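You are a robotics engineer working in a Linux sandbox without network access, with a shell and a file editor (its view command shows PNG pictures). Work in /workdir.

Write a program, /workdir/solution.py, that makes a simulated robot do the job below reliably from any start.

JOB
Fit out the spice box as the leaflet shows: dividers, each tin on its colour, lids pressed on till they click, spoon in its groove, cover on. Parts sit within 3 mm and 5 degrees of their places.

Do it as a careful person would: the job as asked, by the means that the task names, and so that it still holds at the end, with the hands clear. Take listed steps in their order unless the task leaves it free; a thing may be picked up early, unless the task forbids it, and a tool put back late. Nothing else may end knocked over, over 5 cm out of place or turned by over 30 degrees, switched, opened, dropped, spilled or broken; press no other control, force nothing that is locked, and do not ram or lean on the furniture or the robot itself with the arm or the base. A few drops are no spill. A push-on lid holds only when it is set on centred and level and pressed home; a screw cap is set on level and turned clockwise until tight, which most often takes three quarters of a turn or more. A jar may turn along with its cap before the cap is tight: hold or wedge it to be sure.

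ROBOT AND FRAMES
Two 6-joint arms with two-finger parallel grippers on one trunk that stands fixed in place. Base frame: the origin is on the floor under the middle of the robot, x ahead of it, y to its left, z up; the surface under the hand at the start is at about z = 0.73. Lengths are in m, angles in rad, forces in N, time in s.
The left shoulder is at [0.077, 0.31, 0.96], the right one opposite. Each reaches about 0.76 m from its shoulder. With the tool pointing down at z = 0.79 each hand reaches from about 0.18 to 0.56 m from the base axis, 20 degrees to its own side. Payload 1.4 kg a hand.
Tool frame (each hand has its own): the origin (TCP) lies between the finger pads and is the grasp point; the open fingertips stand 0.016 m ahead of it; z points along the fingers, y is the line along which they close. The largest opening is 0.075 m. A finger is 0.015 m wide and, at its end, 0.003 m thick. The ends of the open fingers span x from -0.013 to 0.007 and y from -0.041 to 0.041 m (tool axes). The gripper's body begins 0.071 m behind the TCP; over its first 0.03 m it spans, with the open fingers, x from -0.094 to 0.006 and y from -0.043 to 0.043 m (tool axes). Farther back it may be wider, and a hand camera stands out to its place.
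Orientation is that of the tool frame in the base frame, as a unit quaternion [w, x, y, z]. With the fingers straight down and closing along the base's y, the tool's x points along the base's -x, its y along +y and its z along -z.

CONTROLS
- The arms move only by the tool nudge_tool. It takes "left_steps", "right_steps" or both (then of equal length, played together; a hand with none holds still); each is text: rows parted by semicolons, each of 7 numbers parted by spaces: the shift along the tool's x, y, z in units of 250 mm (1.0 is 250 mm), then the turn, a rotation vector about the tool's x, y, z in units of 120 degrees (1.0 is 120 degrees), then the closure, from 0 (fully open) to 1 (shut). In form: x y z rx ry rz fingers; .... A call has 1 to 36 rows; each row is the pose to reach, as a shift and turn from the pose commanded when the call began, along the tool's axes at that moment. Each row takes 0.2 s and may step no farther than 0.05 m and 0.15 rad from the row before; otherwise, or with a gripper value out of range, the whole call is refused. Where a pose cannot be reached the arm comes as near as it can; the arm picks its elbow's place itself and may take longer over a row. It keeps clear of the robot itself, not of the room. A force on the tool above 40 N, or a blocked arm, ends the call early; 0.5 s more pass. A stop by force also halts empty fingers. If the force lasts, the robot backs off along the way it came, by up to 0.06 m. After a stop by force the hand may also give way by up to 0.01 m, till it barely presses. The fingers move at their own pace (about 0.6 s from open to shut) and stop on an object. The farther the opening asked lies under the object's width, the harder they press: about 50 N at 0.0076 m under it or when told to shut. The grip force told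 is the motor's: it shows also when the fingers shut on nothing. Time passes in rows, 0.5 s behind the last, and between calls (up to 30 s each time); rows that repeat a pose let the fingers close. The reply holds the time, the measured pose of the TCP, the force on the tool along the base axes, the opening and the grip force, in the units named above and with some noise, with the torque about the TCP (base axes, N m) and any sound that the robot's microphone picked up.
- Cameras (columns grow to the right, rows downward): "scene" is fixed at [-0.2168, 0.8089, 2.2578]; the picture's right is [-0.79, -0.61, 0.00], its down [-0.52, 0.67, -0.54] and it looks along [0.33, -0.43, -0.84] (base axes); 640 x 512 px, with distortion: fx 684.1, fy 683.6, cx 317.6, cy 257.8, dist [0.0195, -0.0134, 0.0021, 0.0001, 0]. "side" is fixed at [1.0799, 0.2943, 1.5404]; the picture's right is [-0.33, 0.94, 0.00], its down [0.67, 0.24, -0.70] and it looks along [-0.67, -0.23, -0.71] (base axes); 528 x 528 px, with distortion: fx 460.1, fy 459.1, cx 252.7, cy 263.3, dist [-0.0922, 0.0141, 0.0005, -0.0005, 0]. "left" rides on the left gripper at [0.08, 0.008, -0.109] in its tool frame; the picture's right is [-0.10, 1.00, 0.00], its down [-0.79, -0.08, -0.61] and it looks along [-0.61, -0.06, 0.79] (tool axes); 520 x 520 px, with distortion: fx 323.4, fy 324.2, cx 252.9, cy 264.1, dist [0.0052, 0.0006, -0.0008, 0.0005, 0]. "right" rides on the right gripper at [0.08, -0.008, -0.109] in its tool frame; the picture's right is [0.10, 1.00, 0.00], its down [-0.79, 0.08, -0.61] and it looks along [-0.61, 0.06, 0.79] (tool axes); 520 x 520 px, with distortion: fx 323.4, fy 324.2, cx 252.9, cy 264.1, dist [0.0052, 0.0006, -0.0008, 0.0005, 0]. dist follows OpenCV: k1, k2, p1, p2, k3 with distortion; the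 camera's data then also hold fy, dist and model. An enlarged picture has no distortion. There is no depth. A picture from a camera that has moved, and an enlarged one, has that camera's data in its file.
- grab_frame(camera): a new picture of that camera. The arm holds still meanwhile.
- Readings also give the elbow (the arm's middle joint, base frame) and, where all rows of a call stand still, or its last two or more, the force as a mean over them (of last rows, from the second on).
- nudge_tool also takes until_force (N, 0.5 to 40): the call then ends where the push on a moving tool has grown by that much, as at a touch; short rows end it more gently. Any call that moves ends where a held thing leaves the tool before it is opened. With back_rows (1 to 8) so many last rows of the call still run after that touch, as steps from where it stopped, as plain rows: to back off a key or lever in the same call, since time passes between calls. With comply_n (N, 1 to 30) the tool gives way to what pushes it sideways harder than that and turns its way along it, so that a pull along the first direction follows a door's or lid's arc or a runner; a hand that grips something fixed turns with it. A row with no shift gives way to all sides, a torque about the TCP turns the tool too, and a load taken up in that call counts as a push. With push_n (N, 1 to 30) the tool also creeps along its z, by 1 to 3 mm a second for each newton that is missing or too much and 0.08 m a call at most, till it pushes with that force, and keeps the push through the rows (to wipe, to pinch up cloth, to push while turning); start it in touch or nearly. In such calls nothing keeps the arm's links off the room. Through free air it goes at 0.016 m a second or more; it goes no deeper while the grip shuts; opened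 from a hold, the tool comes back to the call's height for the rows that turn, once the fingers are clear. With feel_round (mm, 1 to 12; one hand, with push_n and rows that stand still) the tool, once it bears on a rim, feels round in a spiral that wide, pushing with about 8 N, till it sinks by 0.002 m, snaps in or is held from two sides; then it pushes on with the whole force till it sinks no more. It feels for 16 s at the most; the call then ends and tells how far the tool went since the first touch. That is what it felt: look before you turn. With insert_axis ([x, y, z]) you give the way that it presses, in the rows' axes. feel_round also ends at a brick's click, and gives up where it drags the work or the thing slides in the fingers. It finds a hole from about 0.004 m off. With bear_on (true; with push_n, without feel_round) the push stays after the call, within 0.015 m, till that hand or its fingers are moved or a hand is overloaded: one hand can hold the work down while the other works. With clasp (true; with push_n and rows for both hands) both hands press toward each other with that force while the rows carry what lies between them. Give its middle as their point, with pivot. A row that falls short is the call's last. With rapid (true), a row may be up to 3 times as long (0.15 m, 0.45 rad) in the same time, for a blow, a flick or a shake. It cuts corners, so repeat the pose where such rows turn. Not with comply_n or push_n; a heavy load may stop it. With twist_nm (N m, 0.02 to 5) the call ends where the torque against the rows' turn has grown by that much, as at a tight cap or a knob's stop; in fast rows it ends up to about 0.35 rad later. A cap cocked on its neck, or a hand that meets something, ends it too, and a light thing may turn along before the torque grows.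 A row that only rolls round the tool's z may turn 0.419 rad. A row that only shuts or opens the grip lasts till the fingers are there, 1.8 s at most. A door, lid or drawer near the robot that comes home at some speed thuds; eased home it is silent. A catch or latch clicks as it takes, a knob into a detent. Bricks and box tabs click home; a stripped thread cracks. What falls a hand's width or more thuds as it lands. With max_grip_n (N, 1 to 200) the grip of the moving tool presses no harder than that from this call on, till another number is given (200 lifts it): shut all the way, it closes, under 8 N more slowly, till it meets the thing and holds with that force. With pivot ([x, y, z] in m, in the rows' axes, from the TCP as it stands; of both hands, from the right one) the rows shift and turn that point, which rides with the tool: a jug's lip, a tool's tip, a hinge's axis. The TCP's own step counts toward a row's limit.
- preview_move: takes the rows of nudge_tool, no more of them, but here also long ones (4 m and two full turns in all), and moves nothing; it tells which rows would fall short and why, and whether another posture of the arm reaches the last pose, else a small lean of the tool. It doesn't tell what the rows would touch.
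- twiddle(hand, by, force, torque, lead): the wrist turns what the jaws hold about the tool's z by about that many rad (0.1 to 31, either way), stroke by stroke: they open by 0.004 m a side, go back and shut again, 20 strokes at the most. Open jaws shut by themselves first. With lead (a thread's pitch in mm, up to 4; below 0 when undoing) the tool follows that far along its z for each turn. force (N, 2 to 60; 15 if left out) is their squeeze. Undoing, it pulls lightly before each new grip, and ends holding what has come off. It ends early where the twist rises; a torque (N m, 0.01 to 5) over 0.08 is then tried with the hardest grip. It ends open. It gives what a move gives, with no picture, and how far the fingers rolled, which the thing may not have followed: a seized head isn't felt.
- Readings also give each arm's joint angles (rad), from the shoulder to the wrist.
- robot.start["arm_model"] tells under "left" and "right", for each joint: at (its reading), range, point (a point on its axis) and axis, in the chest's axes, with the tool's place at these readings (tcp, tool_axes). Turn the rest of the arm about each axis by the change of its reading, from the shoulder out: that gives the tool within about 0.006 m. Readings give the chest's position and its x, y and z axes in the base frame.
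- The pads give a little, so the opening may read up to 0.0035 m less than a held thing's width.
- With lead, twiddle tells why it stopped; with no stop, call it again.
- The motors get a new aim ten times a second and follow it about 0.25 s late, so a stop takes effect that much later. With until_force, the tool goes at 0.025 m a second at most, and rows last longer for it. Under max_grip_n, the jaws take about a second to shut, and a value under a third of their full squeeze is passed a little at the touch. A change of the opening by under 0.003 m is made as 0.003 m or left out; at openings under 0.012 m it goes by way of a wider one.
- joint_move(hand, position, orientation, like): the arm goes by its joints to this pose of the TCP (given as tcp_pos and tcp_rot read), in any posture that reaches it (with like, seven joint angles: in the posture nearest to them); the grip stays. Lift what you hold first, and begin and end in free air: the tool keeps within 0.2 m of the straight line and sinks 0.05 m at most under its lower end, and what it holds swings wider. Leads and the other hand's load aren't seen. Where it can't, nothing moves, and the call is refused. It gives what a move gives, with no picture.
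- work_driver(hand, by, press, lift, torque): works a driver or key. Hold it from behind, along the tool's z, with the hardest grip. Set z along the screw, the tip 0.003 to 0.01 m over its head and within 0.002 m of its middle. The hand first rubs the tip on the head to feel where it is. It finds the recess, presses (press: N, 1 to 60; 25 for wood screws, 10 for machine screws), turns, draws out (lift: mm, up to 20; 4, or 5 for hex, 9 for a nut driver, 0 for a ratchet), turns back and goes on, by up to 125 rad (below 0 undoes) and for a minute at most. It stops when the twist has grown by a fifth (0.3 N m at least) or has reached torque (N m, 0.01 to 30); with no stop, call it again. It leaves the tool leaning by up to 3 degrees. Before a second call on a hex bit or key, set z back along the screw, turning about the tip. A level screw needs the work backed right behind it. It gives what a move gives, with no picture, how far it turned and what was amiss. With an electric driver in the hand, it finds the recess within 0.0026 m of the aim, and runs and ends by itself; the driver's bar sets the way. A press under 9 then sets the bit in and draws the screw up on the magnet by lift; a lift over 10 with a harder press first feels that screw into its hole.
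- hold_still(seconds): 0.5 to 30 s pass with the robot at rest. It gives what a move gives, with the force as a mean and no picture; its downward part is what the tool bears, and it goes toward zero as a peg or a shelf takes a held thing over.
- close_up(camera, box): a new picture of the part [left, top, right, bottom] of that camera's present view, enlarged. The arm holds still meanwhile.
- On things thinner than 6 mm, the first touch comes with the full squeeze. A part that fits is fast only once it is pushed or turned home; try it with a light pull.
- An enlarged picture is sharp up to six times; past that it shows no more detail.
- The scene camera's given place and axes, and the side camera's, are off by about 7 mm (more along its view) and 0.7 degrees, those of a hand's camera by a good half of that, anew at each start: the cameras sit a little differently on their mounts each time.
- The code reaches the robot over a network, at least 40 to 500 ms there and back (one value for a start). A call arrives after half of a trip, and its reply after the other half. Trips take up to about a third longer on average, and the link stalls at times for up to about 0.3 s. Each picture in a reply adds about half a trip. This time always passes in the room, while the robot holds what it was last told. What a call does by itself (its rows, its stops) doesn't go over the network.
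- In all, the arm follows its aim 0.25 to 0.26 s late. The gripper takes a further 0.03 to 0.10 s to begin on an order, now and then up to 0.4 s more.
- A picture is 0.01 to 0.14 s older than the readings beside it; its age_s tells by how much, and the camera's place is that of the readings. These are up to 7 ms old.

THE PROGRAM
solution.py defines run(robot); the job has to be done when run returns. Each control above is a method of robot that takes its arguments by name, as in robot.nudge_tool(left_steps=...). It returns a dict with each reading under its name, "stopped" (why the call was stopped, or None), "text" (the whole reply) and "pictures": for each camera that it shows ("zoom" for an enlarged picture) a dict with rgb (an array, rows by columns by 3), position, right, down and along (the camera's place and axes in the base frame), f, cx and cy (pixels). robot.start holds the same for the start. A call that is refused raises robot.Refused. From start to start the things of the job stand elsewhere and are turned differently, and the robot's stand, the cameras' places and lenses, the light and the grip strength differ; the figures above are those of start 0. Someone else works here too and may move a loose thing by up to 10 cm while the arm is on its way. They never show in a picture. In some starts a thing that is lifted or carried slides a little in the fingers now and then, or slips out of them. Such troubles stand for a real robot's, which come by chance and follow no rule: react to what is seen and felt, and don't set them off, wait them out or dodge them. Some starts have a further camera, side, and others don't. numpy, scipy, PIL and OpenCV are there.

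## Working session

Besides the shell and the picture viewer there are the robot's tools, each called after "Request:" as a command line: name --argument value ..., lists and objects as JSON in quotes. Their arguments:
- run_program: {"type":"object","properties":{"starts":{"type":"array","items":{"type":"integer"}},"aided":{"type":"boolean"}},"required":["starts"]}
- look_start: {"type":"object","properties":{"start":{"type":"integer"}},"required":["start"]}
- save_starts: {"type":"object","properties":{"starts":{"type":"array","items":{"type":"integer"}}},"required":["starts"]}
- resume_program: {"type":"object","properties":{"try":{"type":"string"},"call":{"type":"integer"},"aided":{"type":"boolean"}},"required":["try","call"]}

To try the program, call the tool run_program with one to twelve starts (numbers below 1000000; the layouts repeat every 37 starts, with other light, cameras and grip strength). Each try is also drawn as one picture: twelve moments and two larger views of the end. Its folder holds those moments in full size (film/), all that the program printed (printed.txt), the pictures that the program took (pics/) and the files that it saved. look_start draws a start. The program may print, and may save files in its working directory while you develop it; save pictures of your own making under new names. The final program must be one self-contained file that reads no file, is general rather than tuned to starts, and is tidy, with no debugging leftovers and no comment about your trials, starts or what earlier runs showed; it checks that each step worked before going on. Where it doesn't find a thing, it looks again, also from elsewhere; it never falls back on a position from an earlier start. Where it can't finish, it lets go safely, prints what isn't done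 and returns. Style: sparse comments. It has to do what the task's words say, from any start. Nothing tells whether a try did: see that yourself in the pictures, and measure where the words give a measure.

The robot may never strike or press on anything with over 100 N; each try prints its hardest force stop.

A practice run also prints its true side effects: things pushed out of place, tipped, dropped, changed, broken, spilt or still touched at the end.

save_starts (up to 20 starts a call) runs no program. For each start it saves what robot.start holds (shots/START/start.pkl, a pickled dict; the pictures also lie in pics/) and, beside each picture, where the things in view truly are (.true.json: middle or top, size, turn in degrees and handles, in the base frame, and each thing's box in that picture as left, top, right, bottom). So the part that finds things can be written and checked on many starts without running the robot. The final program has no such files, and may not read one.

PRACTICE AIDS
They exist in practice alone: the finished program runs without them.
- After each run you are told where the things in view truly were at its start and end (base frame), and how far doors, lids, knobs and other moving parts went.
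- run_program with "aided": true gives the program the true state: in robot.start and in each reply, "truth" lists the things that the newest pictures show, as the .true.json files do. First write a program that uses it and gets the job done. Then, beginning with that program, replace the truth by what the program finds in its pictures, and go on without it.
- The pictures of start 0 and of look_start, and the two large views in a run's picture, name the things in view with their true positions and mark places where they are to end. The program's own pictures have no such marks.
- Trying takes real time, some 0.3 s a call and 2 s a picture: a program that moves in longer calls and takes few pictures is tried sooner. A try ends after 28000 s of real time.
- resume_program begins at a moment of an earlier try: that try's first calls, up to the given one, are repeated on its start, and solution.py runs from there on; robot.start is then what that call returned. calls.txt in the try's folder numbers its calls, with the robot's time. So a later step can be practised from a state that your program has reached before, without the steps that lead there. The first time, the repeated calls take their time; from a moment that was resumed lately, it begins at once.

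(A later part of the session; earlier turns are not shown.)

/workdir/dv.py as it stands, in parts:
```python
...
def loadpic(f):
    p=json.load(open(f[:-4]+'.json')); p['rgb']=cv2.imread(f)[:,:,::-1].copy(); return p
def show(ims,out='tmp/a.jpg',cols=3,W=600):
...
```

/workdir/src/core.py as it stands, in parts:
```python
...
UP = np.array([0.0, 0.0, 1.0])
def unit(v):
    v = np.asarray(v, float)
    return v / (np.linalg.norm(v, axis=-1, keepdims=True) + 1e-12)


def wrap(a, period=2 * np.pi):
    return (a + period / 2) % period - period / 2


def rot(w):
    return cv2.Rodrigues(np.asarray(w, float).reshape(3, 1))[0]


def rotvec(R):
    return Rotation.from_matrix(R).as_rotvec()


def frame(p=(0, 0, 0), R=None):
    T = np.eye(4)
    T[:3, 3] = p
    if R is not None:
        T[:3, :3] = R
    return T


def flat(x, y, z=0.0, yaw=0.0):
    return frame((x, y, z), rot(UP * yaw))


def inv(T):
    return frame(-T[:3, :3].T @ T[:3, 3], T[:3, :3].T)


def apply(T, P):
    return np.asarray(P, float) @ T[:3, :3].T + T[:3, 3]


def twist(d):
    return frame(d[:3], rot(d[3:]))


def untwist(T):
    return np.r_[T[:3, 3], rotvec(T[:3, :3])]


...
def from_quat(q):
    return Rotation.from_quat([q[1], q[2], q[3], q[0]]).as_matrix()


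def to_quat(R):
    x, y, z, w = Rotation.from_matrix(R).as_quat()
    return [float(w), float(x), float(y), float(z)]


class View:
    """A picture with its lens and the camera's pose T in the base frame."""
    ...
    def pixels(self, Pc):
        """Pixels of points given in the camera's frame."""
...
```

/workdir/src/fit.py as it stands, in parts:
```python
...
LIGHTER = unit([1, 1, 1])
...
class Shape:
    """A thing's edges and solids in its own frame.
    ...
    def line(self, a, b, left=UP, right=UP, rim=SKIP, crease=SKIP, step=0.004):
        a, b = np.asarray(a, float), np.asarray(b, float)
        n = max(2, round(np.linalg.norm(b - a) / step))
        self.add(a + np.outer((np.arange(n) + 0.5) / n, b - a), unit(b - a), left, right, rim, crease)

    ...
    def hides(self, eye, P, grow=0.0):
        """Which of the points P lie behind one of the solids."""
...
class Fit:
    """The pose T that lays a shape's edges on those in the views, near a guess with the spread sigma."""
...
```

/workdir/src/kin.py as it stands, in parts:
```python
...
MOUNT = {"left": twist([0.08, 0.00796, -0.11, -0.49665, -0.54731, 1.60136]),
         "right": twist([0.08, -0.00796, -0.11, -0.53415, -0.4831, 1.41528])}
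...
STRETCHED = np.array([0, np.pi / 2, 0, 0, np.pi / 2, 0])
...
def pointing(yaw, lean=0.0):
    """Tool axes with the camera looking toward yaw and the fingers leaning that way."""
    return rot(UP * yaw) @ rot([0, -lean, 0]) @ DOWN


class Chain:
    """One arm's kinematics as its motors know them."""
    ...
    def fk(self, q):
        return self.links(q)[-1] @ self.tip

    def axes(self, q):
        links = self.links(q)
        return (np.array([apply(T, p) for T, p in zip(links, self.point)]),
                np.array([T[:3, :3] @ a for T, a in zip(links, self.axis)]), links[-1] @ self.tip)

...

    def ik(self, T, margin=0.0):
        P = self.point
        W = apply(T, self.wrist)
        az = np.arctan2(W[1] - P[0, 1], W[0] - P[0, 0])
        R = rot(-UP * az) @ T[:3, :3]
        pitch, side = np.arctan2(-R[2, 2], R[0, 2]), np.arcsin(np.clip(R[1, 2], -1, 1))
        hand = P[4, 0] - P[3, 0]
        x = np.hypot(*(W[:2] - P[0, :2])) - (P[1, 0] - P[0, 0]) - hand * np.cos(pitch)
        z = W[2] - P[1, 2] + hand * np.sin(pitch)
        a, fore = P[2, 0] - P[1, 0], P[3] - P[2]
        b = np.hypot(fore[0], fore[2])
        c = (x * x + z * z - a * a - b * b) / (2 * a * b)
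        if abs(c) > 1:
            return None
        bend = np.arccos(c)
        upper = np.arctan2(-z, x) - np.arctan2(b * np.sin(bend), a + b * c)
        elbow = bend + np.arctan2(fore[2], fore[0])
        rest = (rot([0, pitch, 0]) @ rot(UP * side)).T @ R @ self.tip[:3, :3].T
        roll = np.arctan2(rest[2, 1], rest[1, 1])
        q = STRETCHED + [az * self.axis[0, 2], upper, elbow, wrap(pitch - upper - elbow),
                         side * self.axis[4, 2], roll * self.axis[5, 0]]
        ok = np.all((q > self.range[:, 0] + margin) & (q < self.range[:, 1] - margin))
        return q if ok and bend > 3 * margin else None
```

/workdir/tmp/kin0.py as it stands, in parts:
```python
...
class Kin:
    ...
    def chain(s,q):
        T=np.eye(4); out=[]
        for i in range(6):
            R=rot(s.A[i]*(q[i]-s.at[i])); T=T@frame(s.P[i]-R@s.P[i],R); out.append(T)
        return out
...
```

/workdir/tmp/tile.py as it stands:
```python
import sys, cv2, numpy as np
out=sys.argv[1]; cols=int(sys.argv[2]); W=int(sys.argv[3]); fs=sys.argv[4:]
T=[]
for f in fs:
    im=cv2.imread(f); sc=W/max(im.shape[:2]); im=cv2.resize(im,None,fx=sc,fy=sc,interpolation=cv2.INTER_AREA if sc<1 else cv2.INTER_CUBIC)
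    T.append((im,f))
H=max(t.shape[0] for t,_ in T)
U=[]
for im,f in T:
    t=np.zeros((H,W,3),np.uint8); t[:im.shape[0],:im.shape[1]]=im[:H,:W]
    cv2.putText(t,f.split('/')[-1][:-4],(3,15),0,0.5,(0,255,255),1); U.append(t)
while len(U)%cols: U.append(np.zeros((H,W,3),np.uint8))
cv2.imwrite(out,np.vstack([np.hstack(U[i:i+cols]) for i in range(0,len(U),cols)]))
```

```bash
cd /workdir; cat > src/shapes.py <<'E'
from fit import *  #dev

TABLE = 0.73
FLOOR = 0.01
SPOTS = {"red": (0.06, 0.03), "yellow": (0.0, 0.03), "green": (-0.06, 0.03),
         "blue": (0.06, -0.03), "black": (0.0, -0.03), "purple": (-0.06, -0.03)}
FINGER = np.array([[6.3, 23.5, -52.4], [5.5, 7.7, -12.4], [5.4, 2.9, 15.2], [4.4, 0.5, 15.7],
                   [-6.1, 0.5, 15.7], [-18.9, 0.45, 1.25], [-54, 2.7, -38.6]]) / 1000


def finger_shape(opening):
    s = Shape()
    for side in (1, -1):
        V = ((FINGER + [0, opening / 2, 0]) * [1, side, 1])[::side]
        for a, b in zip(V, V[1:]):
            s.line(a, b, [1, 0, 0], [1, 0, 0], crease=LIGHTER, step=0.0012 if max(a[2], b[2]) > 0.01 else 0.003)
    return s
E
cat > tmp/k1.py <<'E'
import sys; sys.path.insert(0,'/workdir')
from dv import *
from kin import *
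from shapes import *
from scipy.optimize import least_squares
d=pickle.load(open('shots/4/start.pkl','rb')); K=Chain(d,'left')
V=[v for v in pickle.load(open('tmp/ba.pkl','rb')) if 'left' in v.name]
vs=[View(loadpic('runs/007_start4/pics/'+v.name+'.png')) for v in V]
for v in vs: v.T=MOUNT['left']; v.blocked[350:]=1
f=Fit(vs[:10],finger_shape(.075),np.eye(4),[.004]*3+[.005]*3,search=[.012,.008,.012,0,0,0]); G=f.T; print(untwist(G)*([1e3]*3+[57.3]*3),f.support,f.spread*1e3)
TT=[v.told@inv(MOUNT['left']) for v in V]; Q=np.array([K.ik(T) for T in TT])
def torque(q):
    P,A,T=K.axes(q); com=[P[0],(P[1]+P[2])/2,(P[2]+P[3])/2,(P[3]+P[4])/2,P[5],apply(T,[-.03,0,-.11])]; m=[0,1.4,.98,.46,.35,.7]
    return np.array([sum(A[i]@np.cross(com[j]-P[i],[0,0,-9.81*m[j]]) for j in range(i,6)) for i in range(6)])
TAU=np.array([torque(q) for q in Q]); print(TAU.mean(0),TAU.std(0),Q.std(0))
def tool(x,Ttold,use):
    q=K.ik(Ttold); tau=torque(q)
    dq=x[:6]+(x[15:21]*tau if 'c' in use else 0)+(x[33:39]*np.tanh(tau/.05) if 'g' in use else 0)+(x[39:45]*(q-Q.mean(0)) if 's' in use else 0)
    return (twist(x[27:33]) if 'B' in use else np.eye(4))@K.fk(q+dq)@inv(K.fk(q))@Ttold@(twist(x[6:12]) if 'h' in use else np.eye(4))
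if __name__=='__main__':
  for use in ('','h','c','ch','cg','cB','cs','s','cgs','chgBs','cgs'):
    def F(x):
        W=flat(.484+x[12],.146+x[13],.74,np.radians(-81)+x[14])@flat(0,.01825)
        return np.r_[np.concatenate([untwist(inv(tool(x,TT[i],use)@inv(G)@MOUNT['left']@v.Tc)@W)*[1e3,1e3,1e3,200,200,200] for i,v in enumerate(V)]),x[:6]*3,x[6:9]*100,x[9:12]*30,x[12:15]*[1e3,1e3,100],x[15:21]*10,x[21:27]*3,x[27:33]*30,x[33:]*3]
    r=least_squares(F,np.zeros(45),max_nfev=6); e=r.fun[:6*len(V)].reshape(-1,6)/[1,1,1,200/57.3,200/57.3,200/57.3]; x=r.x
    print(use,'rms',e.std(0).round(2),'\n dq',(x[:6]*57.3).round(2),'he',(x[6:12]*[1e3,1e3,1e3,57.3,57.3,57.3]).round(2),'box',(x[12:15]*[1e3,1e3,57.3]).round(2),'\n c',(x[15:21]*57.3).round(2),'g',(x[33:39]*57.3).round(2),'B',(x[27:33]*[1e3,1e3,1e3,57.3,57.3,57.3]).round(2),'s',(x[39:]*57.3).round(2))
  pickle.dump(x,open('tmp/k1.pkl','wb'))
E
time python tmp/k1.py
```

```text
[ 3.8719 -1.221   3.2565  0.4401 -0.0529 -0.1913] 0.892 [0.0342 0.0526 0.0798 1.2999 0.9732 1.8627]
[ 0.      9.8697  5.0367  0.2561  0.0178 -0.0023] [0.     1.3736 0.1271 0.1838 0.0863 0.0161] [0.1176 0.2162 0.3563 0.2968 0.1109 1.0315]
 rms [0.75 0.71 0.67 0.17 0.1  0.12] 
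 dq [-0.64 -0.54  1.06 -2.   -1.81  0.51] he [-0. -0. -0. -0.  0.  0.] box [ 4.43 -1.65  0.09] 
 c [0. 0. 0. 0. 0. 0.] g [0. 0. 0. 0. 0. 0.] B [0. 0. 0. 0. 0. 0.] s [0. 0. 0. 0. 0. 0.]
h rms [0.73 0.66 0.61 0.13 0.09 0.13] 
 dq [-0.67 -0.47  0.92 -1.84 -1.81  0.26] he [ 0.55 -0.25  0.07  0.09 -0.14 -0.  ] box [ 4.25 -1.5  -0.12] 
 c [0. 0. 0. 0. 0. 0.] g [0. 0. 0. 0. 0. 0.] B [0. 0. 0. 0. 0. 0.] s [0. 0. 0. 0. 0. 0.]
c rms [0.75 0.73 0.59 0.18 0.11 0.11] 
 dq [-0.65 -1.46  0.91 -2.17 -1.84  0.43] he [ 0. -0. -0. -0.  0.  0.] box [ 3.06 -1.12  0.02] 
 c [-0.    0.06  0.13  0.01  0.69  2.19] g [0. 0. 0. 0. 0. 0.] B [0. 0. 0. 0. 0. 0.] s [0. 0. 0. 0. 0. 0.]
ch rms [0.72 0.61 0.47 0.11 0.11 0.12] 
 dq [-0.72 -2.55  1.31 -1.57 -1.87  0.16] he [ 0.95 -0.25  5.02  0.06  0.01  0.  ] box [ 2.41 -0.8  -0.18] 
 c [-0.    0.11  0.01  0.78  2.11  2.55] g [0. 0. 0. 0. 0. 0.] B [0. 0. 0. 0. 0. 0.] s [0. 0. 0. 0. 0. 0.]
cg rms [0.74 0.74 0.59 0.17 0.11 0.11] 
 dq [-0.65 -0.72  0.48 -2.18 -1.83  0.43] he [ 0. -0.  0.  0. -0. -0.] box [ 3.05 -1.12  0.02] 
 c [ 0.    0.06  0.12 -0.03  1.13 -0.37] g [ 0.   -0.72  0.48  0.03 -0.05  0.18] B [ 0. -0.  0. -0.  0.  0.] s [0. 0. 0. 0. 0. 0.]
cB rms [0.75 0.51 0.36 0.12 0.09 0.11] 
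 dq [-0.63 -0.87  0.18 -1.03 -2.1   0.53] he [ 0.  0.  0. -0.  0.  0.] box [-0.   -0.    0.01] 
 c [ 0.    0.06 -0.03  0.64  0.64  2.43] g [0. 0. 0. 0. 0. 0.] B [ 3.82  5.19 -7.03  0.15 -0.55 -0.04] s [0. 0. 0. 0. 0. 0.]
cs rms [0.74 0.57 0.66 0.14 0.12 0.1 ] 
 dq [-0.64 -2.7   3.74 -2.66 -1.83  0.46] he [-0. -0. -0.  0.  0. -0.] box [ 2.64 -0.98  0.05] 
 c [ 0.    0.17 -0.37  1.35  0.91 -0.62] g [ 0. -0.  0.  0.  0. -0.] B [ 0.  0.  0. -0. -0. -0.] s [-0.3  -1.21 -0.52  0.39 -0.34 -0.05]
s rms [0.72 0.66 0.69 0.17 0.12 0.11] 
 dq [-0.64 -0.97  1.76 -2.27 -1.81  0.48] he [ 0.  0. -0.  0.  0.  0.] box [ 2.88 -1.08  0.08] 
 c [-0. -0.  0.  0.  0. -0.] g [-0. -0.  0. -0. -0. -0.] B [-0.  0. -0.  0. -0. -0.] s [ 0.02 -0.12 -0.44 -0.29 -0.49 -0.07]
cgs rms [0.74 0.57 0.66 0.14 0.12 0.1 ] 
 dq [-0.64 -1.35  1.88 -2.66 -1.83  0.46] he [ 0.  0.  0. -0. -0. -0.] box [ 2.63 -0.98  0.05] 
 c [ 0.    0.17 -0.37  1.35  1.02 -0.38] g [-0.   -1.35  1.88 -0.   -0.01 -0.02] B [ 0.  0. -0.  0. -0.  0.] s [-0.3  -1.22 -0.52  0.39 -0.33 -0.06]
chgBs rms [0.7  0.41 0.32 0.06 0.06 0.09] 
 dq [-0.72 -0.58 -0.01 -1.05 -2.09  0.41] he [ 0.35 -0.08 -0.38  0.05 -0.08 -0.  ] box [-0.   -0.    0.01] 
 c [ 0.    0.17 -0.1   0.52  1.18 -0.17] g [-0.   -0.58 -0.01  0.05 -0.02 -0.04] B [ 3.02  4.25 -5.23  0.11 -0.61 -0.03] s [-0.61 -0.97 -0.02 -0.03 -0.31 -0.04]
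cgs rms [0.74 0.57 0.66 0.14 0.12 0.1 ] 
 dq [-0.64 -1.35  1.88 -2.66 -1.83  0.46] he [ 0.  0.  0. -0. -0. -0.] box [ 2.63 -0.98  0.05] 
 c [ 0.    0.17 -0.37  1.35  1.02 -0.38] g [-0.   -1.35  1.88 -0.   -0.01 -0.02] B [ 0.  0. -0.  0. -0.  0.] s [-0.3  -1.22 -0.52  0.39 -0.33 -0.06]
real	1m29.964s
user	1m33.926s
sys	0m0.363s
```

```bash
cd /workdir; python tmp/tile.py tmp/b.jpg 4 430 shots/{31,11,13,23}/pics/000_scene.png shots/{31,11,13,23}/pics/000_left.png shots/{31,11,13,23}/pics/000_right.png; ls shots/31/pics
```

```text
000_left.json
000_left.png
000_left.true.json
000_right.json
000_right.png
000_right.true.json
000_scene.json
000_scene.png
000_scene.true.json
000_side.json
000_side.png
000_side.true.json
```

View /workdir/tmp/b.jpg

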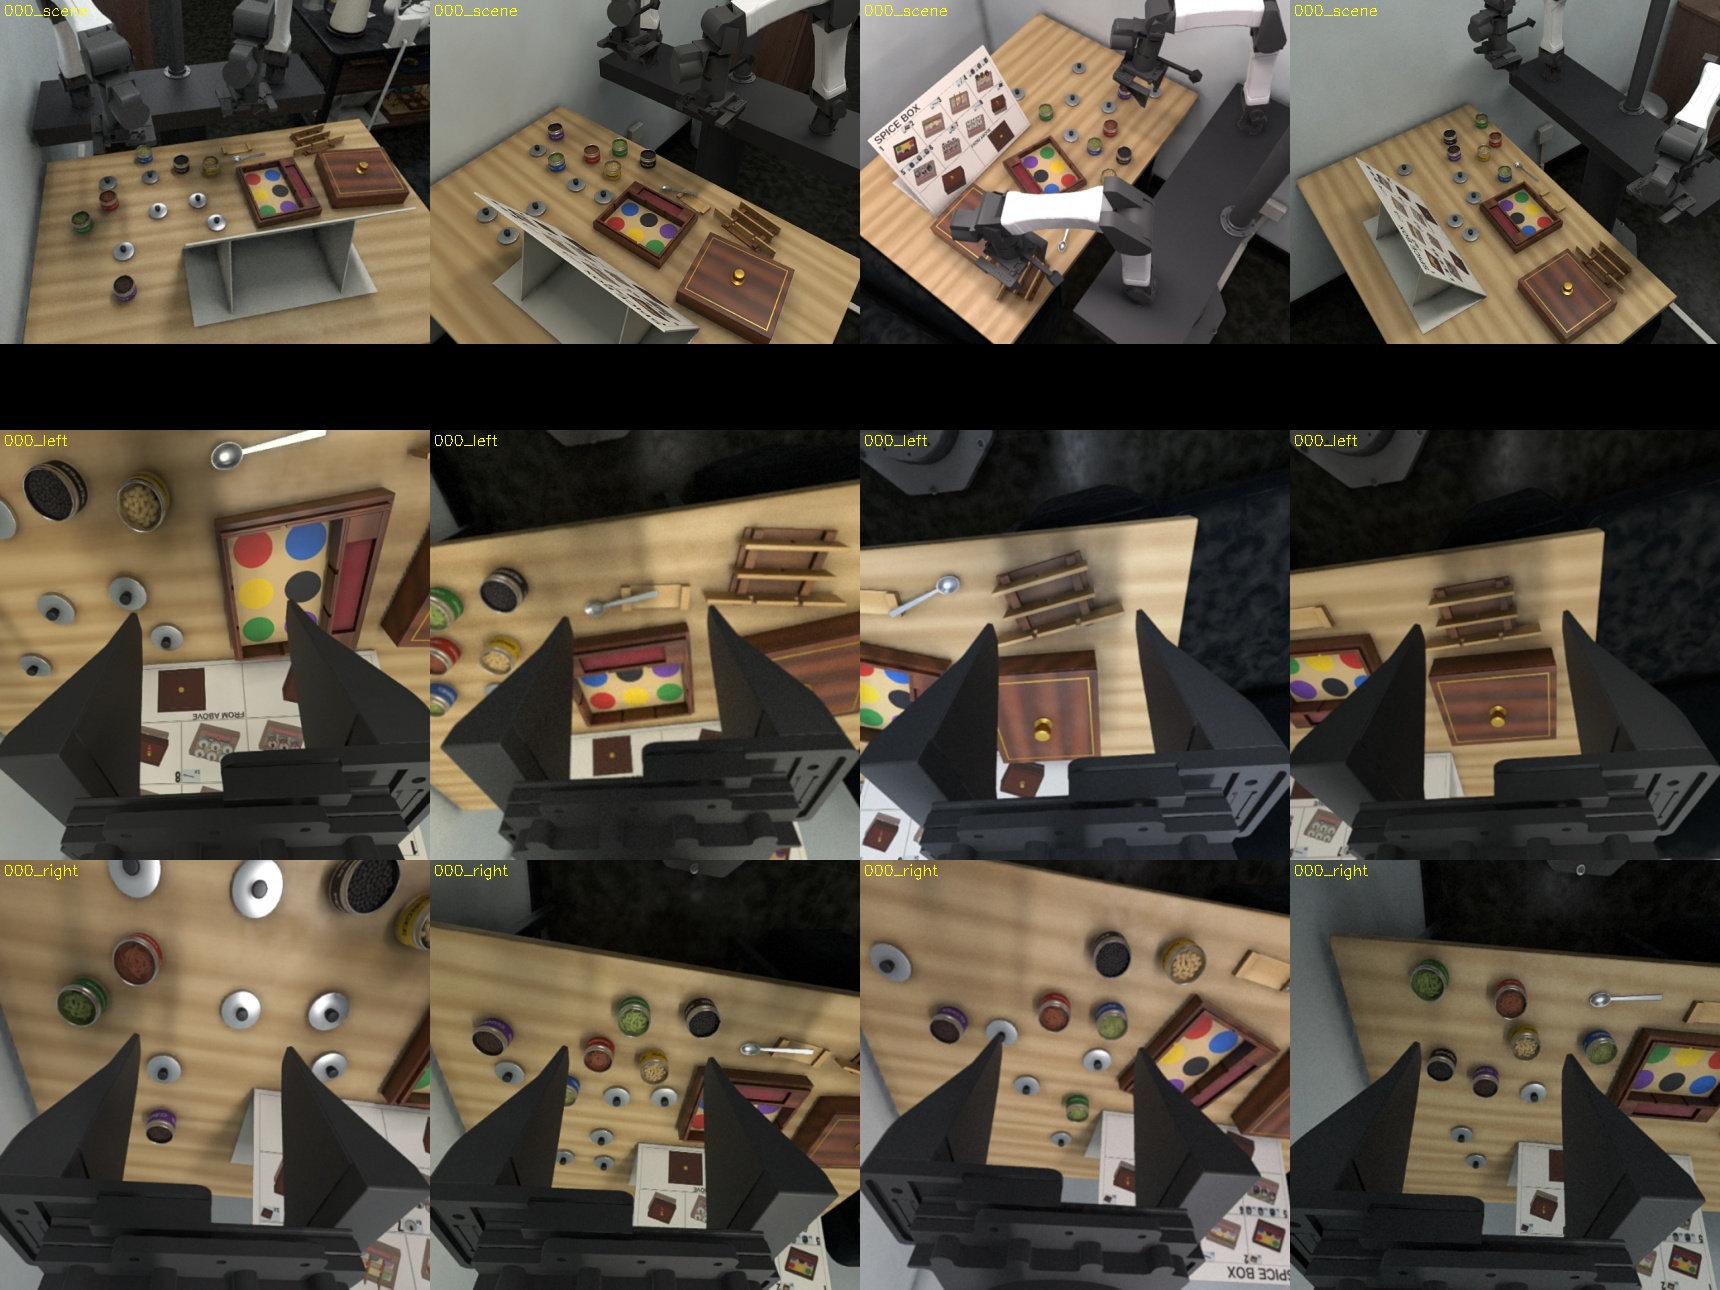

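```bash
cd /workdir; cat > tmp/c1.py <<'E'
import sys; sys.path.insert(0,'/workdir')
from dv import *
ims=[]
R=[]
for s in range(40):
    for h in ('left','right'):
        v=View(loadpic(f'shots/{s}/pics/000_{h}.png'))
        im=cv2.GaussianBlur(v.img,(0,0),1.2); L=np.log(im+10); a=L[...,0]-L[...,1]; b=L[...,2]-L[...,1]; g=im[...,1]
        m=(g>70)&(a>0)&(a<.35)&(b<-.1)&(b>-.7)&(im.max(2)<250)
        c=np.array([np.median(a[m]),np.median(b[m])])
        for i in range(3):
            m=(g>70)&(np.hypot(a-c[0],b-c[1])<.12); c=np.array([np.median(a[m]),np.median(b[m])])
        R.append([*c,a[m].std(),b[m].std(),np.median(g[m]),np.median(a[420:480,150:350]),np.median(b[420:480,150:350]),np.median(g[420:480,150:350])])
        if h=='right': ims.append(v.rgb[:370])
R=np.array(R); print(np.percentile(R,[0,10,50,90,100],axis=0))
show(ims,cols=8,W=220)
E
python tmp/c1.py
```

```text
[[  0.039   -0.3855   0.0155   0.0262  88.2336  -0.1276  -0.0976  21.826 ]
 [  0.1073  -0.351    0.0163   0.0283 108.5939  -0.0621  -0.0601  26.5339]
 [  0.1592  -0.2927   0.0183   0.0313 124.3671  -0.0116  -0.0085  33.9889]
 [  0.2145  -0.2397   0.0223   0.0343 158.4097   0.0439   0.0403  44.8264]
 [  0.254   -0.1986   0.0381   0.0384 207.5646   0.0843   0.0806  55.3199]]
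```

View /workdir/tmp/a.jpg

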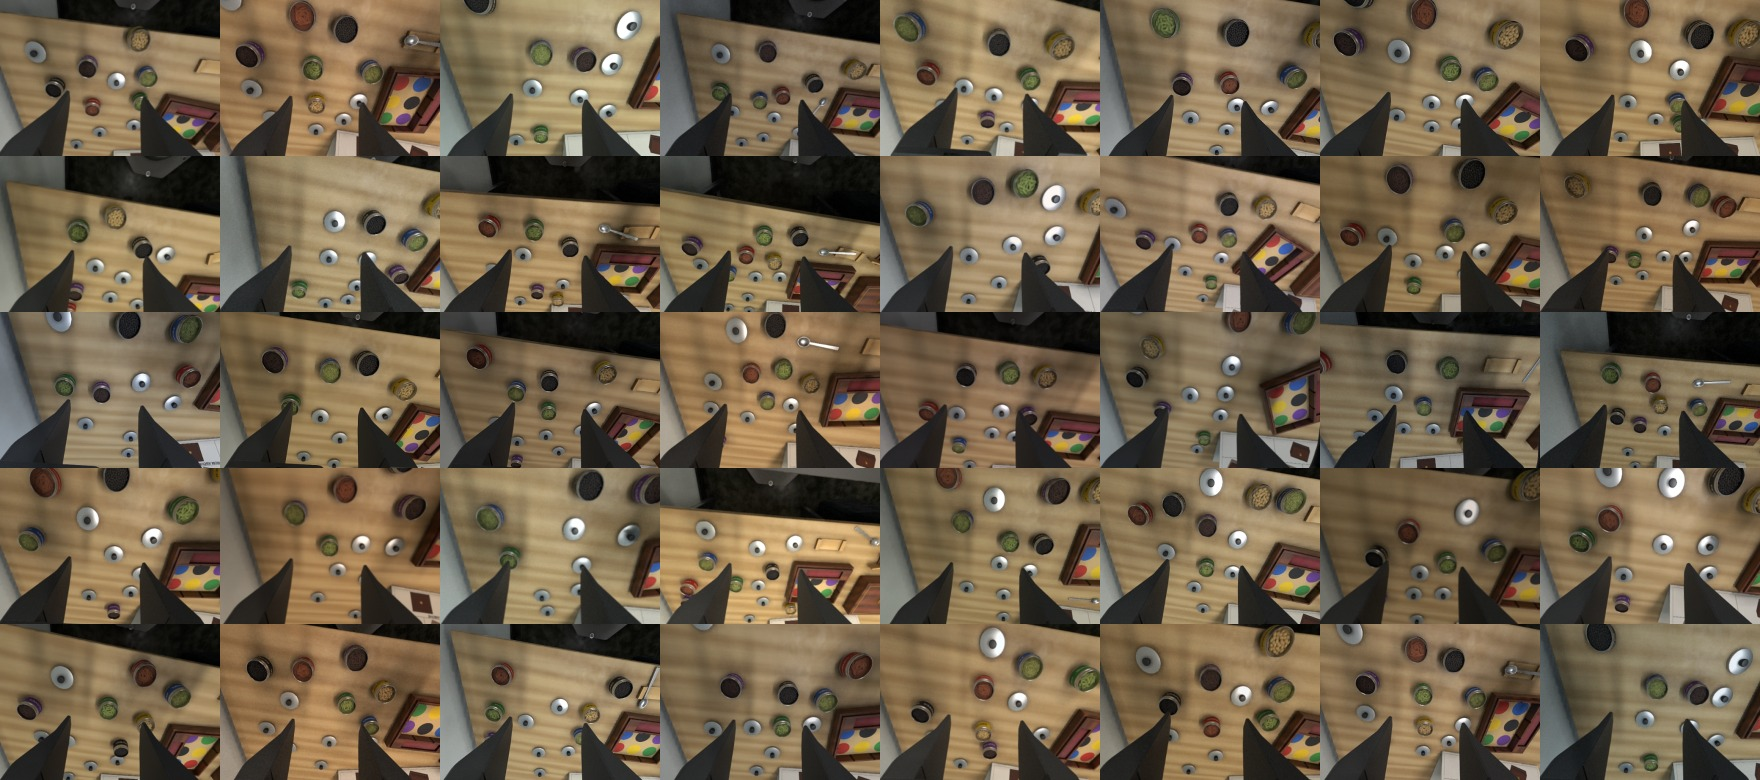

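```bash
cd /workdir; cat > src/arm.py <<'E'
from kin import *  #dev
from shapes import *  #dev

OPEN = 0.075
ROW = np.array([0.25] * 3 + [np.radians(120)] * 3)
MASSES = np.array([0, 1.4, 0.98, 0.46, 0.35, 0.7])
# Errors of an arm: six joint zeros, the give of four joints under load, and the place and tilt of its foot.
ERROR_MEAN = np.r_[np.zeros(6), np.zeros(4), np.zeros(5)]
ERROR_SPREAD = np.r_[np.full(6, 0.035), 0.002, 0.003, 0.01, 0.01, 0.003, 0.003, 0.003, 0.005, 0.005]


class Trouble(Exception):
    pass


class Link:
    """The robot, with its latest readings."""

    def __init__(self, robot):
        self.robot, self.last = robot, robot.start

    def call(self, control, **arguments):
        try:
            reply = getattr(self.robot, control)(**arguments)
        except self.robot.Refused as refusal:
            raise Trouble(f"{control} was refused: {refusal}")
        if "left_tcp_pos" in reply:
            self.last = reply
        return reply


class Arm:
    """One arm. Poses are true poses of the TCP unless they are called told."""

    def __init__(self, link, name):
        self.link, self.name = link, name
        self.chain = Chain(link.last, name)
        self.mount = MOUNT[name]
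        self.errors = ERROR_MEAN.copy()
        self.aim = self.told()
        self.closure = float(np.clip(1 - self.reading("opening") / OPEN, 0, 1))

    def reading(self, what):
        return self.link.last[f"{self.name}_{what}"]

    def told(self):
        return frame(self.reading("tcp_pos"), from_quat(self.reading("tcp_rot")))

    def sensitivity(self, told):
        """The tool's shift and turn, in base axes, for each of the arm's errors."""
        q = self.chain.joints(told)
        P, A, T = self.chain.axes(q)
        centres = np.array([P[0], (P[1] + P[2]) / 2, (P[2] + P[3]) / 2, (P[3] + P[4]) / 2, P[5],
                            apply(T, [-0.03, 0, -0.11])])
        torque = [A[i] @ np.cross(MASSES[i:] @ (centres[i:] - P[i]), -9.81 * UP) for i in range(1, 5)]
        J = np.vstack([np.cross(A, T[:3, 3] - P).T, A.T])
        tilt = np.vstack([np.cross(np.eye(3)[:2], T[:3, 3] - P[0]).T, np.eye(3)[:, :2]])
        return q, np.hstack([J, J[:, 1:5] * torque, np.eye(6)[:, :3], tilt]), np.array(torque)

    def true(self, told):
        q, _, torque = self.sensitivity(told)
        e, foot = self.errors, frame(self.chain.point[0])
        bent = q + e[:6] + np.r_[0, e[6:10] * torque, 0]
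        return foot @ twist(np.r_[e[10:], 0]) @ inv(foot) @ self.chain.fk(bent) @ inv(self.chain.fk(q)) @ told

    def order(self, T):
        told = T
        for _ in range(3):
            told = told @ inv(self.true(told)) @ T
        return told

    def pose(self):
        return self.true(self.told())

    def reaches(self, T, margin=0.07):
        return self.chain.ik(T, margin) is not None

    def nearest(self, T):
        """T, drawn in toward the shoulder or pushed out as far as it takes to reach it."""
        out = np.r_[unit(T[:2, 3] - self.chain.base), 0]
        for shift in np.r_[0, np.outer(np.arange(0.005, 0.2, 0.005), [-1, 1]).ravel()]:
            if self.reaches(frame(out * shift) @ T):
                return frame(out * shift) @ T
        return None

    def route(self, A, B, step=0.035):
        """Poses from A to B that turn about the vertical as far as they can, so that a load stays upright."""
        w, _, _, z = to_quat(B[:3, :3] @ A[:3, :3].T)
        turn = wrap(2 * np.arctan2(z, w))
        for turn in (turn, turn - 2 * np.pi * np.sign(turn)):
            rest = rotvec(A[:3, :3].T @ rot(-UP * turn) @ B[:3, :3])
            n = int(max(np.linalg.norm(B[:3, 3] - A[:3, 3]) / step, (abs(turn) + np.linalg.norm(rest)) / 0.13)) + 1
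            path = [frame(A[:3, 3] + (B[:3, 3] - A[:3, 3]) * s, rot(UP * turn * s) @ A[:3, :3] @ rot(rest * s))
                    for s in np.arange(1, n) / n]
            path = [T if self.reaches(T, 0.02) else self.nearest(T) for T in path]
            if all(T is not None for T in path):
                return path + [B]
        return None

    def send(self, aims, **options):
        """Play told poses as rows; the reply is that of the last call or of the one that stopped."""
        rows = [self.aim]
        for T in aims:
            d = untwist(inv(rows[-1]) @ T)
            n = int(max(np.linalg.norm(d[:3]) / 0.045, np.linalg.norm(d[3:]) / 0.145)) + 1
            rows += [rows[-1] @ twist(d * k / n) for k in range(1, n + 1)]
        for first in range(1, len(rows), 36):
            part = rows[first:first + 36]
            text = "; ".join(" ".join(f"{v:.5f}" for v in [*untwist(inv(self.aim) @ T) / ROW, self.closure])
                             for T in part)
            reply = self.link.call("nudge_tool", **{f"{self.name}_steps": text}, **options)
            self.aim = part[-1]
            if reply["stopped"] or "out of reach" in reply["text"]:
                self.aim = self.told()
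                break
        return reply

    def follow(self, path, **options):
        return self.send([self.order(T) for T in path], **options)

    def move(self, T, step=0.035, rest=2, **options):
        path = self.route(self.true(self.aim), T, step)
        if path is None:
            raise Trouble(f"the {self.name} arm finds no way")
        return self.follow(path + [T] * rest, **options)

    def wobble(self, T, pivot=(0, 0, 0), size=0.025, rows=12):
        """Poses that rock about a point and die down at T, which frees the joints of their friction."""
        out = unit(np.r_[T[:2, 3] - self.chain.base, 0])
        axis = T[:3, :3].T @ (out + np.cross(UP, out) + UP)
        turns = [size * (1 - k / rows) * (-1) ** (k // 2) for k in range(rows)]
        return [T @ frame(pivot) @ frame(R=rot(axis * a)) @ inv(frame(pivot)) for a in turns] + [T] * 2

    def grip(self, opening, **options):
        self.closure = float(np.clip(1 - opening / OPEN, 0, 1))
        return self.send([self.aim] * 2, **options)

    def look(self, box=None):
        if box is None:
            view = View(self.link.call("grab_frame", camera=self.name)["pictures"][self.name])
        else:
            view = View(self.link.call("close_up", camera=self.name, box=box)["pictures"]["zoom"])
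        view.arm, view.opening = self, self.reading("opening")
        self.place(view)
        return view

    def place(self, view):
        """Give a view its true pose and mark what the gripper hides."""
        view.tool = self.true(view.told @ inv(MOUNT[self.name]))
        view.T = view.tool @ self.mount
        view.blocked[:] = 0
        for part in gripper_parts(view.opening):
            hull = cv2.convexHull(np.clip(view.pixels(apply(inv(self.mount), part)), -1e4, 1e4).astype(np.int32))
            cv2.fillConvexPoly(view.blocked, hull, 1)
            cv2.polylines(view.blocked, [hull], True, 1, int(view.f[0] / 50))
E
cat >> src/shapes.py <<'E'


def gripper_parts(opening):
    """Convex sets of points, in the tool's frame, that hold the fingers and the gripper's body."""
    parts = [np.array([[x, y, z] for x in (-0.09, 0.006) for y in (-0.05, 0.05) for z in (-0.069, -0.11)])]
    for side in (1, -1):
        V = np.vstack([FINGER, [[0.007, 0.002, -0.07], [0.007, 0.025, -0.07], [-0.07, 0.025, -0.07],
                                [-0.07, 0.002, -0.07], [0.0055, 0, -0.0124], [-0.031, 0, -0.0124]]])
        V = (V + [0, opening / 2, 0]) * [1, side, 1]
        parts += [V[V[:, 2] > -0.013], V[V[:, 2] < -0.012]]
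    return parts
E
python - <<'E'
s=open('/workdir/src/kin.py').read()
s=s.replace("""    def ik(self, T, margin=0.0):
        P = self.point""","""    def joints(self, T):
        P = self.point""")
s=s.replace("""        c = (x * x + z * z - a * a - b * b) / (2 * a * b)
        if abs(c) > 1:
            return None
""","""        c = np.clip((x * x + z * z - a * a - b * b) / (2 * a * b), -1, 1)
""")
s=s.replace("""        q = STRETCHED + [az * self.axis[0, 2], upper, elbow, wrap(pitch - upper - elbow),
                         side * self.axis[4, 2], roll * self.axis[5, 0]]
        ok = np.all((q > self.range[:, 0] + margin) & (q < self.range[:, 1] - margin))
        return q if ok and bend > 3 * margin else None
""","""        return STRETCHED + [az * self.axis[0, 2], upper, elbow, wrap(pitch - upper - elbow),
                            side * self.axis[4, 2], roll * self.axis[5, 0]]

    def ik(self, T, margin=0.01):
        \"\"\"The joint angles for T, or None where they lie within the margin of a limit or of a straight elbow.\"\"\"
        q, fore = self.joints(T), self.point[3] - self.point[2]
        free = np.all((q > self.range[:, 0] + margin) & (q < self.range[:, 1] - margin))
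        return q if free and q[2] - np.arctan2(fore[2], fore[0]) > 4 * margin else None
""")
open('/workdir/src/kin.py','w').write(s)
E
python - <<'E'
import sys; sys.path.insert(0,'/workdir')
from dv import *
from arm import *
import time
class R: pass
r=R(); r.start=pickle.load(open('/workdir/shots/4/start.pkl','rb'))
a=Arm(Link(r),'left'); print(a.chain.range,a.chain.point,a.chain.axis)
a.errors=np.random.randn(15)*ERROR_SPREAD
T=frame([.4,.1,.8],pointing(.3,.2))
t=time.time(); o=a.order(T); print(time.time()-t,untwist(inv(T)@a.true(o)))
t=time.time(); [a.reaches(T) for i in range(100)]; print((time.time()-t)/100)
for s in range(0,40,3):
    d=pickle.load(open(f'/workdir/shots/{s}/start.pkl','rb')); print(d['left_tcp_pos'],d['right_tcp_pos'],d['left_tcp_rot'],d['right_tcp_rot'],d['left_opening'])
E
```

```text
[[-2.5831  3.0194]
 [-1.5359  2.0595]
 [ 0.0349  3.0543]
 [-1.5359  1.5359]
 [ 0.0349  3.1067]
 [-2.0595  2.0595]] [[0.06   0.3    0.9191]
 [0.08   0.3    0.96  ]
 [0.344  0.2999 0.96  ]
 [0.589  0.3    1.02  ]
 [0.663  0.3    1.0595]
 [0.6983 0.3    1.02  ]] [[ 0.  0. -1.]
 [ 0.  1.  0.]
 [ 0.  1.  0.]
 [ 0.  1.  0.]
 [-0.  0.  1.]
 [-1.  0. -0.]]
0.0022263526916503906 [ 0. -0. -0. -0. -0.  0.]
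7.840394973754883e-05
[0.2707, 0.4462, 0.9893] [0.2995, -0.1474, 0.9929] [-0.006, -0.005, 1.0, 0.0] [0.001, -0.004, 1.0, 0.004] 0.0751
[0.2997, 0.3891, 0.951] [0.3055, -0.2516, 1.0172] [-0.006, -0.005, 1.0, 0.003] [0.003, -0.004, 1.0, 0.002] 0.0749
[0.2925, 0.4051, 0.9517] [0.3358, -0.2088, 0.9553] [-0.006, -0.005, 1.0, 0.002] [0.003, -0.003, 1.0, 0.004] 0.0749
[0.2816, 0.4242, 0.9536] [0.3585, -0.2662, 0.9553] [-0.006, -0.004, 1.0, 0.002] [0.003, -0.005, 1.0, 0.004] 0.075
[0.262, 0.4542, 1.0045] [0.3475, -0.1878, 0.9562] [-0.003, -0.005, 1.0, 0.002] [0.002, -0.005, 1.0, 0.005] 0.075
[0.343, 0.4987, 0.9529] [0.2826, -0.1777, 1.0143] [0.001, -0.004, 1.0, 0.005] [0.0, -0.003, 1.0, 0.004] 0.0749
[0.2674, 0.056, 0.9806] [0.3327, -0.2137, 0.989] [0.0, 0.004, 1.0, -0.005] [0.003, -0.004, 1.0, 0.003] 0.0751
[0.3242, 0.0798, 0.9566] [0.2932, -0.1597, 1.0153] [0.001, 0.006, 1.0, -0.006] [0.002, -0.004, 1.0, 0.004] 0.0749
[0.3166, 0.1112, 0.9551] [0.3335, -0.2118, 0.955] [0.004, 0.005, 1.0, 0.001] [0.003, -0.004, 1.0, 0.003] 0.075
[0.3333, 0.5166, 0.9548] [0.2583, -0.0906, 1.0164] [0.002, -0.004, 1.0, 0.005] [0.002, -0.004, 1.0, 0.003] 0.075
[0.3154, 0.1098, 0.9554] [0.3566, -0.1694, 0.9556] [0.001, 0.005, 1.0, -0.005] [0.003, -0.005, 1.0, 0.005] 0.075
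[0.3229, 0.0906, 0.9563] [0.295, -0.1557, 0.9764] [0.004, 0.005, 1.0, 0.0] [0.001, -0.004, 1.0, 0.005] 0.0751
[0.2739, 0.4413, 0.9555] [0.3531, -0.1777, 0.9563] [-0.006, -0.005, 1.0, 0.002] [0.002, -0.005, 1.0, 0.004] 0.075
[0.2908, 0.4095, 0.9529] [0.3119, -0.2426, 0.9549] [-0.004, -0.005, 1.0, 0.004] [0.003, -0.004, 1.0, 0.005] 0.075
```

```bash
cd /workdir; cat > src/plan0.py <<'E'
from arm import *  #dev

SURVEY = {"left": [(0.3, 0.1, 0.2), (0.3, 0.1, -0.15), (-0.4, -0.3, -0.15), (-0.4, -0.3, 0.3), (-0.9, -0.8, 0.1)],
          "right": [(0.2, -0.25, 0.3), (0.2, -0.1, -0.15), (0.8, 0.5, -0.15), (0.8, 0.3, 0.3), (0.8, 0.8, 0.25)]}
PARK = {"left": 0.35, "right": 0.15}


def survey_pose(arm, bearing, yaw, lean):
    r = 0.29 + 0.2 * lean
    return frame(np.r_[arm.chain.base + r * np.array([np.cos(bearing), np.sin(bearing)]), 0.97], pointing(yaw, lean))


def park_pose(arm):
    return survey_pose(arm, PARK[arm.name], PARK[arm.name] * 0, 0.0)


def gazing(arm, point, R, distance, row=130):
    """The tool's pose with these axes from which its camera has the point in the given row."""
    ray = R @ arm.mount[:3, :3] @ unit([0, (row - 264) / 324, 1])
    return frame(point - distance * ray - R @ arm.mount[:3, 3], R)


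def calibration_poses(arm, centre, count):
    """Poses that see the box and together tell the most about the arm's errors."""
    rng = np.random.default_rng(0)
    bearing = np.arctan2(*(centre[:2] - arm.chain.base)[::-1])
    poses = []
    for yaw, lean, side, distance in rng.uniform([-1.7, -0.25, -0.5, 0.22], [1.7, 0.7, 0.5, 0.36], (600, 4)):
        T = gazing(arm, centre, pointing(bearing + yaw, lean) @ rot([side, 0, 0]), distance)
        if T[2, 3] > TABLE + 0.14 and 0.27 < T[0, 3] < centre[0] + 0.02 and arm.reaches(T, 0.12):
            poses.append(T)
    rows = [arm.sensitivity(T)[1] * ERROR_SPREAD / np.repeat([0.0007, 0.002], 3)[:, None] for T in poses[:120]]
    info, chosen = np.eye(len(ERROR_SPREAD)), []
    for _ in range(count):
        best = int(np.argmax([np.linalg.slogdet(info + J.T @ J)[1] for J in rows]))
        info += rows[best].T @ rows[best]
        chosen.append(poses[best])
    return sorted(chosen, key=lambda T: arm.chain.joints(T)[5])
E
cat > devkit.py <<'E'
import sys; sys.path.insert(0,'/workdir'); sys.path.insert(0,'/workdir/src')
import pickle, time
class Rec:
    """logs every call"""
    def __init__(s,robot):
        s._r=robot; s.start=robot.start; s.Refused=robot.Refused
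        s.log=[('start',{},{k:v for k,v in robot.start.items() if k!='pictures'},0)]; s.t0=time.time()
    def __getattr__(s,name):
        def f(**k):
            r=getattr(s._r,name)(**k)
            s.log.append((name,k,{a:b for a,b in r.items() if a!='pictures'},time.time()-s.t0)); return r
        return f
    def save(s): pickle.dump(s.log,open('log.pkl','wb'))
E
cat > solution.py <<'E'
import sys; sys.path.insert(0,'/workdir')
from devkit import *
from plan0 import *
np.set_printoptions(precision=1,suppress=True,linewidth=170)
def run(robot):
    R=Rec(robot); L=Link(R); A={h:Arm(L,h) for h in ('left','right')}
    box=[t for t in R.start['truth'] if t['name']=='spice box'][0]; c=np.r_[box['centre'][:2],.74]
    W=[]
    try:
        for h in ('left','right'):
            a=A[h]; a.closure=1.
            for s in SURVEY[h]:
                a.move(survey_pose(a,*s),rest=4); a.look()
            a.closure=0.
            for T in calibration_poses(a,c,7):
                a.move(T,rest=4); a.look(); e0=untwist(inv(T)@a.pose())
                if len(W)%7<3:
                    a.follow(a.wobble(T))
                W.append((h,T,e0,untwist(inv(T)@a.pose())))
            a.move(park_pose(a))
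    finally:
        R.save(); pickle.dump(W,open('w.pkl','wb'))
    print(R.log[-1][3],R.log[-1][2]['t'],[l[2]['stopped'] for l in R.log if l[2].get('stopped')])
E
```

```text
(no output)
```

Request:
run_program --starts '[31,11]' --aided true

```text
start 31: the program ran to its end; ended at 105 s after 56 calls; force stops 0; side effects: none; picture: runs/011_start31/film.png
truly, at the start (base frame, m): spice box middle [0.419, 0.202, 0.749], turned -177.0 degrees; long divider middle [0.274, 0.39, 0.749], turned -80.0 degrees; short divider middle [0.24, 0.385, 0.749], turned -80.0 degrees; short divider middle [0.207, 0.379, 0.749], turned -80.0 degrees; cardamom tin middle [0.424, -0.318, 0.751], turned 91.0 degrees; ginger tin middle [0.295, 0.041, 0.751], turned 112.0 degrees; cinnamon tin middle [0.367, -0.251, 0.751], turned -98.0 degrees; cloves tin middle [0.624, -0.221, 0.751], turned 178.0 degrees; pepper tin middle [0.274, -0.041, 0.751], turned -50.0 degrees; fennel tin middle [0.211, -0.144, 0.751], turned 164.0 degrees; steel spice spoon middle [0.266, 0.167, 0.733], turned -85.0 degrees; spice box cover middle [0.425, 0.444, 0.768], turned 84.0 degrees; tin lid middle [0.52, -0.221, 0.742], turned -69.0 degrees; tin lid middle [0.403, -0.016, 0.742], turned -132.0 degrees; tin lid middle [0.29, -0.136, 0.742], turned -120.0 degrees; tin lid middle [0.484, 0.018, 0.742], turned -101.0 degrees
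truly, at the end (base frame, m): spice box middle [0.419, 0.202, 0.749], turned -177.0 degrees; long divider middle [0.274, 0.39, 0.749], turned -80.0 degrees; short divider middle [0.24, 0.385, 0.749], turned -80.0 degrees; short divider middle [0.207, 0.379, 0.749], turned -80.0 degrees; cardamom tin middle [0.424, -0.318, 0.751], turned 91.0 degrees; ginger tin middle [0.295, 0.041, 0.751], turned 112.0 degrees; cinnamon tin middle [0.367, -0.251, 0.751], turned -98.0 degrees; cloves tin middle [0.624, -0.221, 0.751], turned 178.0 degrees; pepper tin middle [0.274, -0.041, 0.751], turned -50.0 degrees; fennel tin middle [0.211, -0.144, 0.751], turned 164.0 degrees; steel spice spoon middle [0.266, 0.167, 0.733], turned -85.0 degrees; spice box cover middle [0.425, 0.444, 0.768], turned 84.0 degrees; tin lid middle [0.52, -0.221, 0.742], turned -69.0 degrees; tin lid middle [0.403, -0.016, 0.742], turned -132.0 degrees; tin lid middle [0.29, -0.136, 0.742], turned -120.0 degrees; tin lid middle [0.484, 0.018, 0.742], turned -101.0 degrees
59.712368965148926 104.5 []

start 11: the program ran to its end; ended at 120 s after 56 calls; force stops 0; side effects: none; picture: runs/011_start11/film.png
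truly, at the start (base frame, m): spice box middle [0.548, 0.066, 0.749], turned -88.0 degrees; long divider middle [0.426, 0.273, 0.749], turned -100.0 degrees; short divider middle [0.393, 0.279, 0.749], turned -100.0 degrees; short divider middle [0.359, 0.284, 0.749], turned -100.0 degrees; cardamom tin middle [0.379, -0.163, 0.751], turned -88.0 degrees; ginger tin middle [0.464, -0.117, 0.751], turned 121.0 degrees; cinnamon tin middle [0.452, -0.208, 0.751], turned 39.0 degrees; cloves tin middle [0.445, -0.368, 0.751], turned -91.0 degrees; pepper tin middle [0.366, -0.066, 0.751], turned 1.0 degrees; fennel tin middle [0.54, -0.263, 0.751], turned -162.0 degrees; steel spice spoon middle [0.406, 0.073, 0.744], turned -76.0 degrees; spice box cover middle [0.573, 0.328, 0.768], turned -82.0 degrees; tin lid middle [0.545, -0.08, 0.742], turned -85.0 degrees; tin lid middle [0.785, -0.177, 0.742], turned -77.0 degrees; tin lid middle [0.528, -0.362, 0.742], turned -124.0 degrees; tin lid middle [0.775, -0.274, 0.742], turned 114.0 degrees
truly, at the end (base frame, m): spice box middle [0.548, 0.066, 0.749], turned -88.0 degrees; long divider middle [0.426, 0.273, 0.749], turned -100.0 degrees; short divider middle [0.393, 0.279, 0.749], turned -100.0 degrees; short divider middle [0.359, 0.284, 0.749], turned -100.0 degrees; cardamom tin middle [0.379, -0.163, 0.751], turned -88.0 degrees; ginger tin middle [0.464, -0.117, 0.751], turned 121.0 degrees; cinnamon tin middle [0.452, -0.208, 0.751], turned 39.0 degrees; cloves tin middle [0.445, -0.368, 0.751], turned -91.0 degrees; pepper tin middle [0.366, -0.066, 0.751], turned 1.0 degrees; fennel tin middle [0.54, -0.263, 0.751], turned -162.0 degrees; steel spice spoon middle [0.406, 0.073, 0.744], turned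 -76.0 degrees; spice box cover middle [0.573, 0.328, 0.768], turned -82.0 degrees; tin lid middle [0.545, -0.08, 0.742], turned -85.0 degrees; tin lid middle [0.785, -0.177, 0.742], turned -77.0 degrees; tin lid middle [0.528, -0.362, 0.742], turned -124.0 degrees; tin lid middle [0.775, -0.274, 0.742], turned 114.0 degrees
60.93016481399536 119.7 []
```

```bash
cd /workdir; python - <<'E'
from dv import *
np.set_printoptions(precision=1)
for r in ('011_start31','011_start11'):
    L=pickle.load(open(f'runs/{r}/log.pkl','rb'))
    if '31' in r:
        for a,b in zip(L[:14],L[1:]): print(b[0],round(b[3]-a[3],2),round(b[2]['t']-a[2]['t'],2))
        print(L[3][2]['text'][:900]); print(L[3][2].keys())
    for h,T,e0,e1 in pickle.load(open(f'runs/{r}/w.pkl','rb')):
        R=T[:3,:3]; print(h,R@e0[:3]*1e3,R@e0[3:]*57.3,'->',R@e1[:3]*1e3,R@e1[3:]*57.3)
E
python tmp/tile.py tmp/b.jpg 8 220 $(ls runs/011_start31/pics/*.png | tail -n +5) $(ls runs/011_start11/pics/*.png | tail -n +5)
```

```text
nudge_tool 1.2 3.3Traceback (most recent call last):
  File "<stdin>", line 6, in <module>
KeyError: 't'
```

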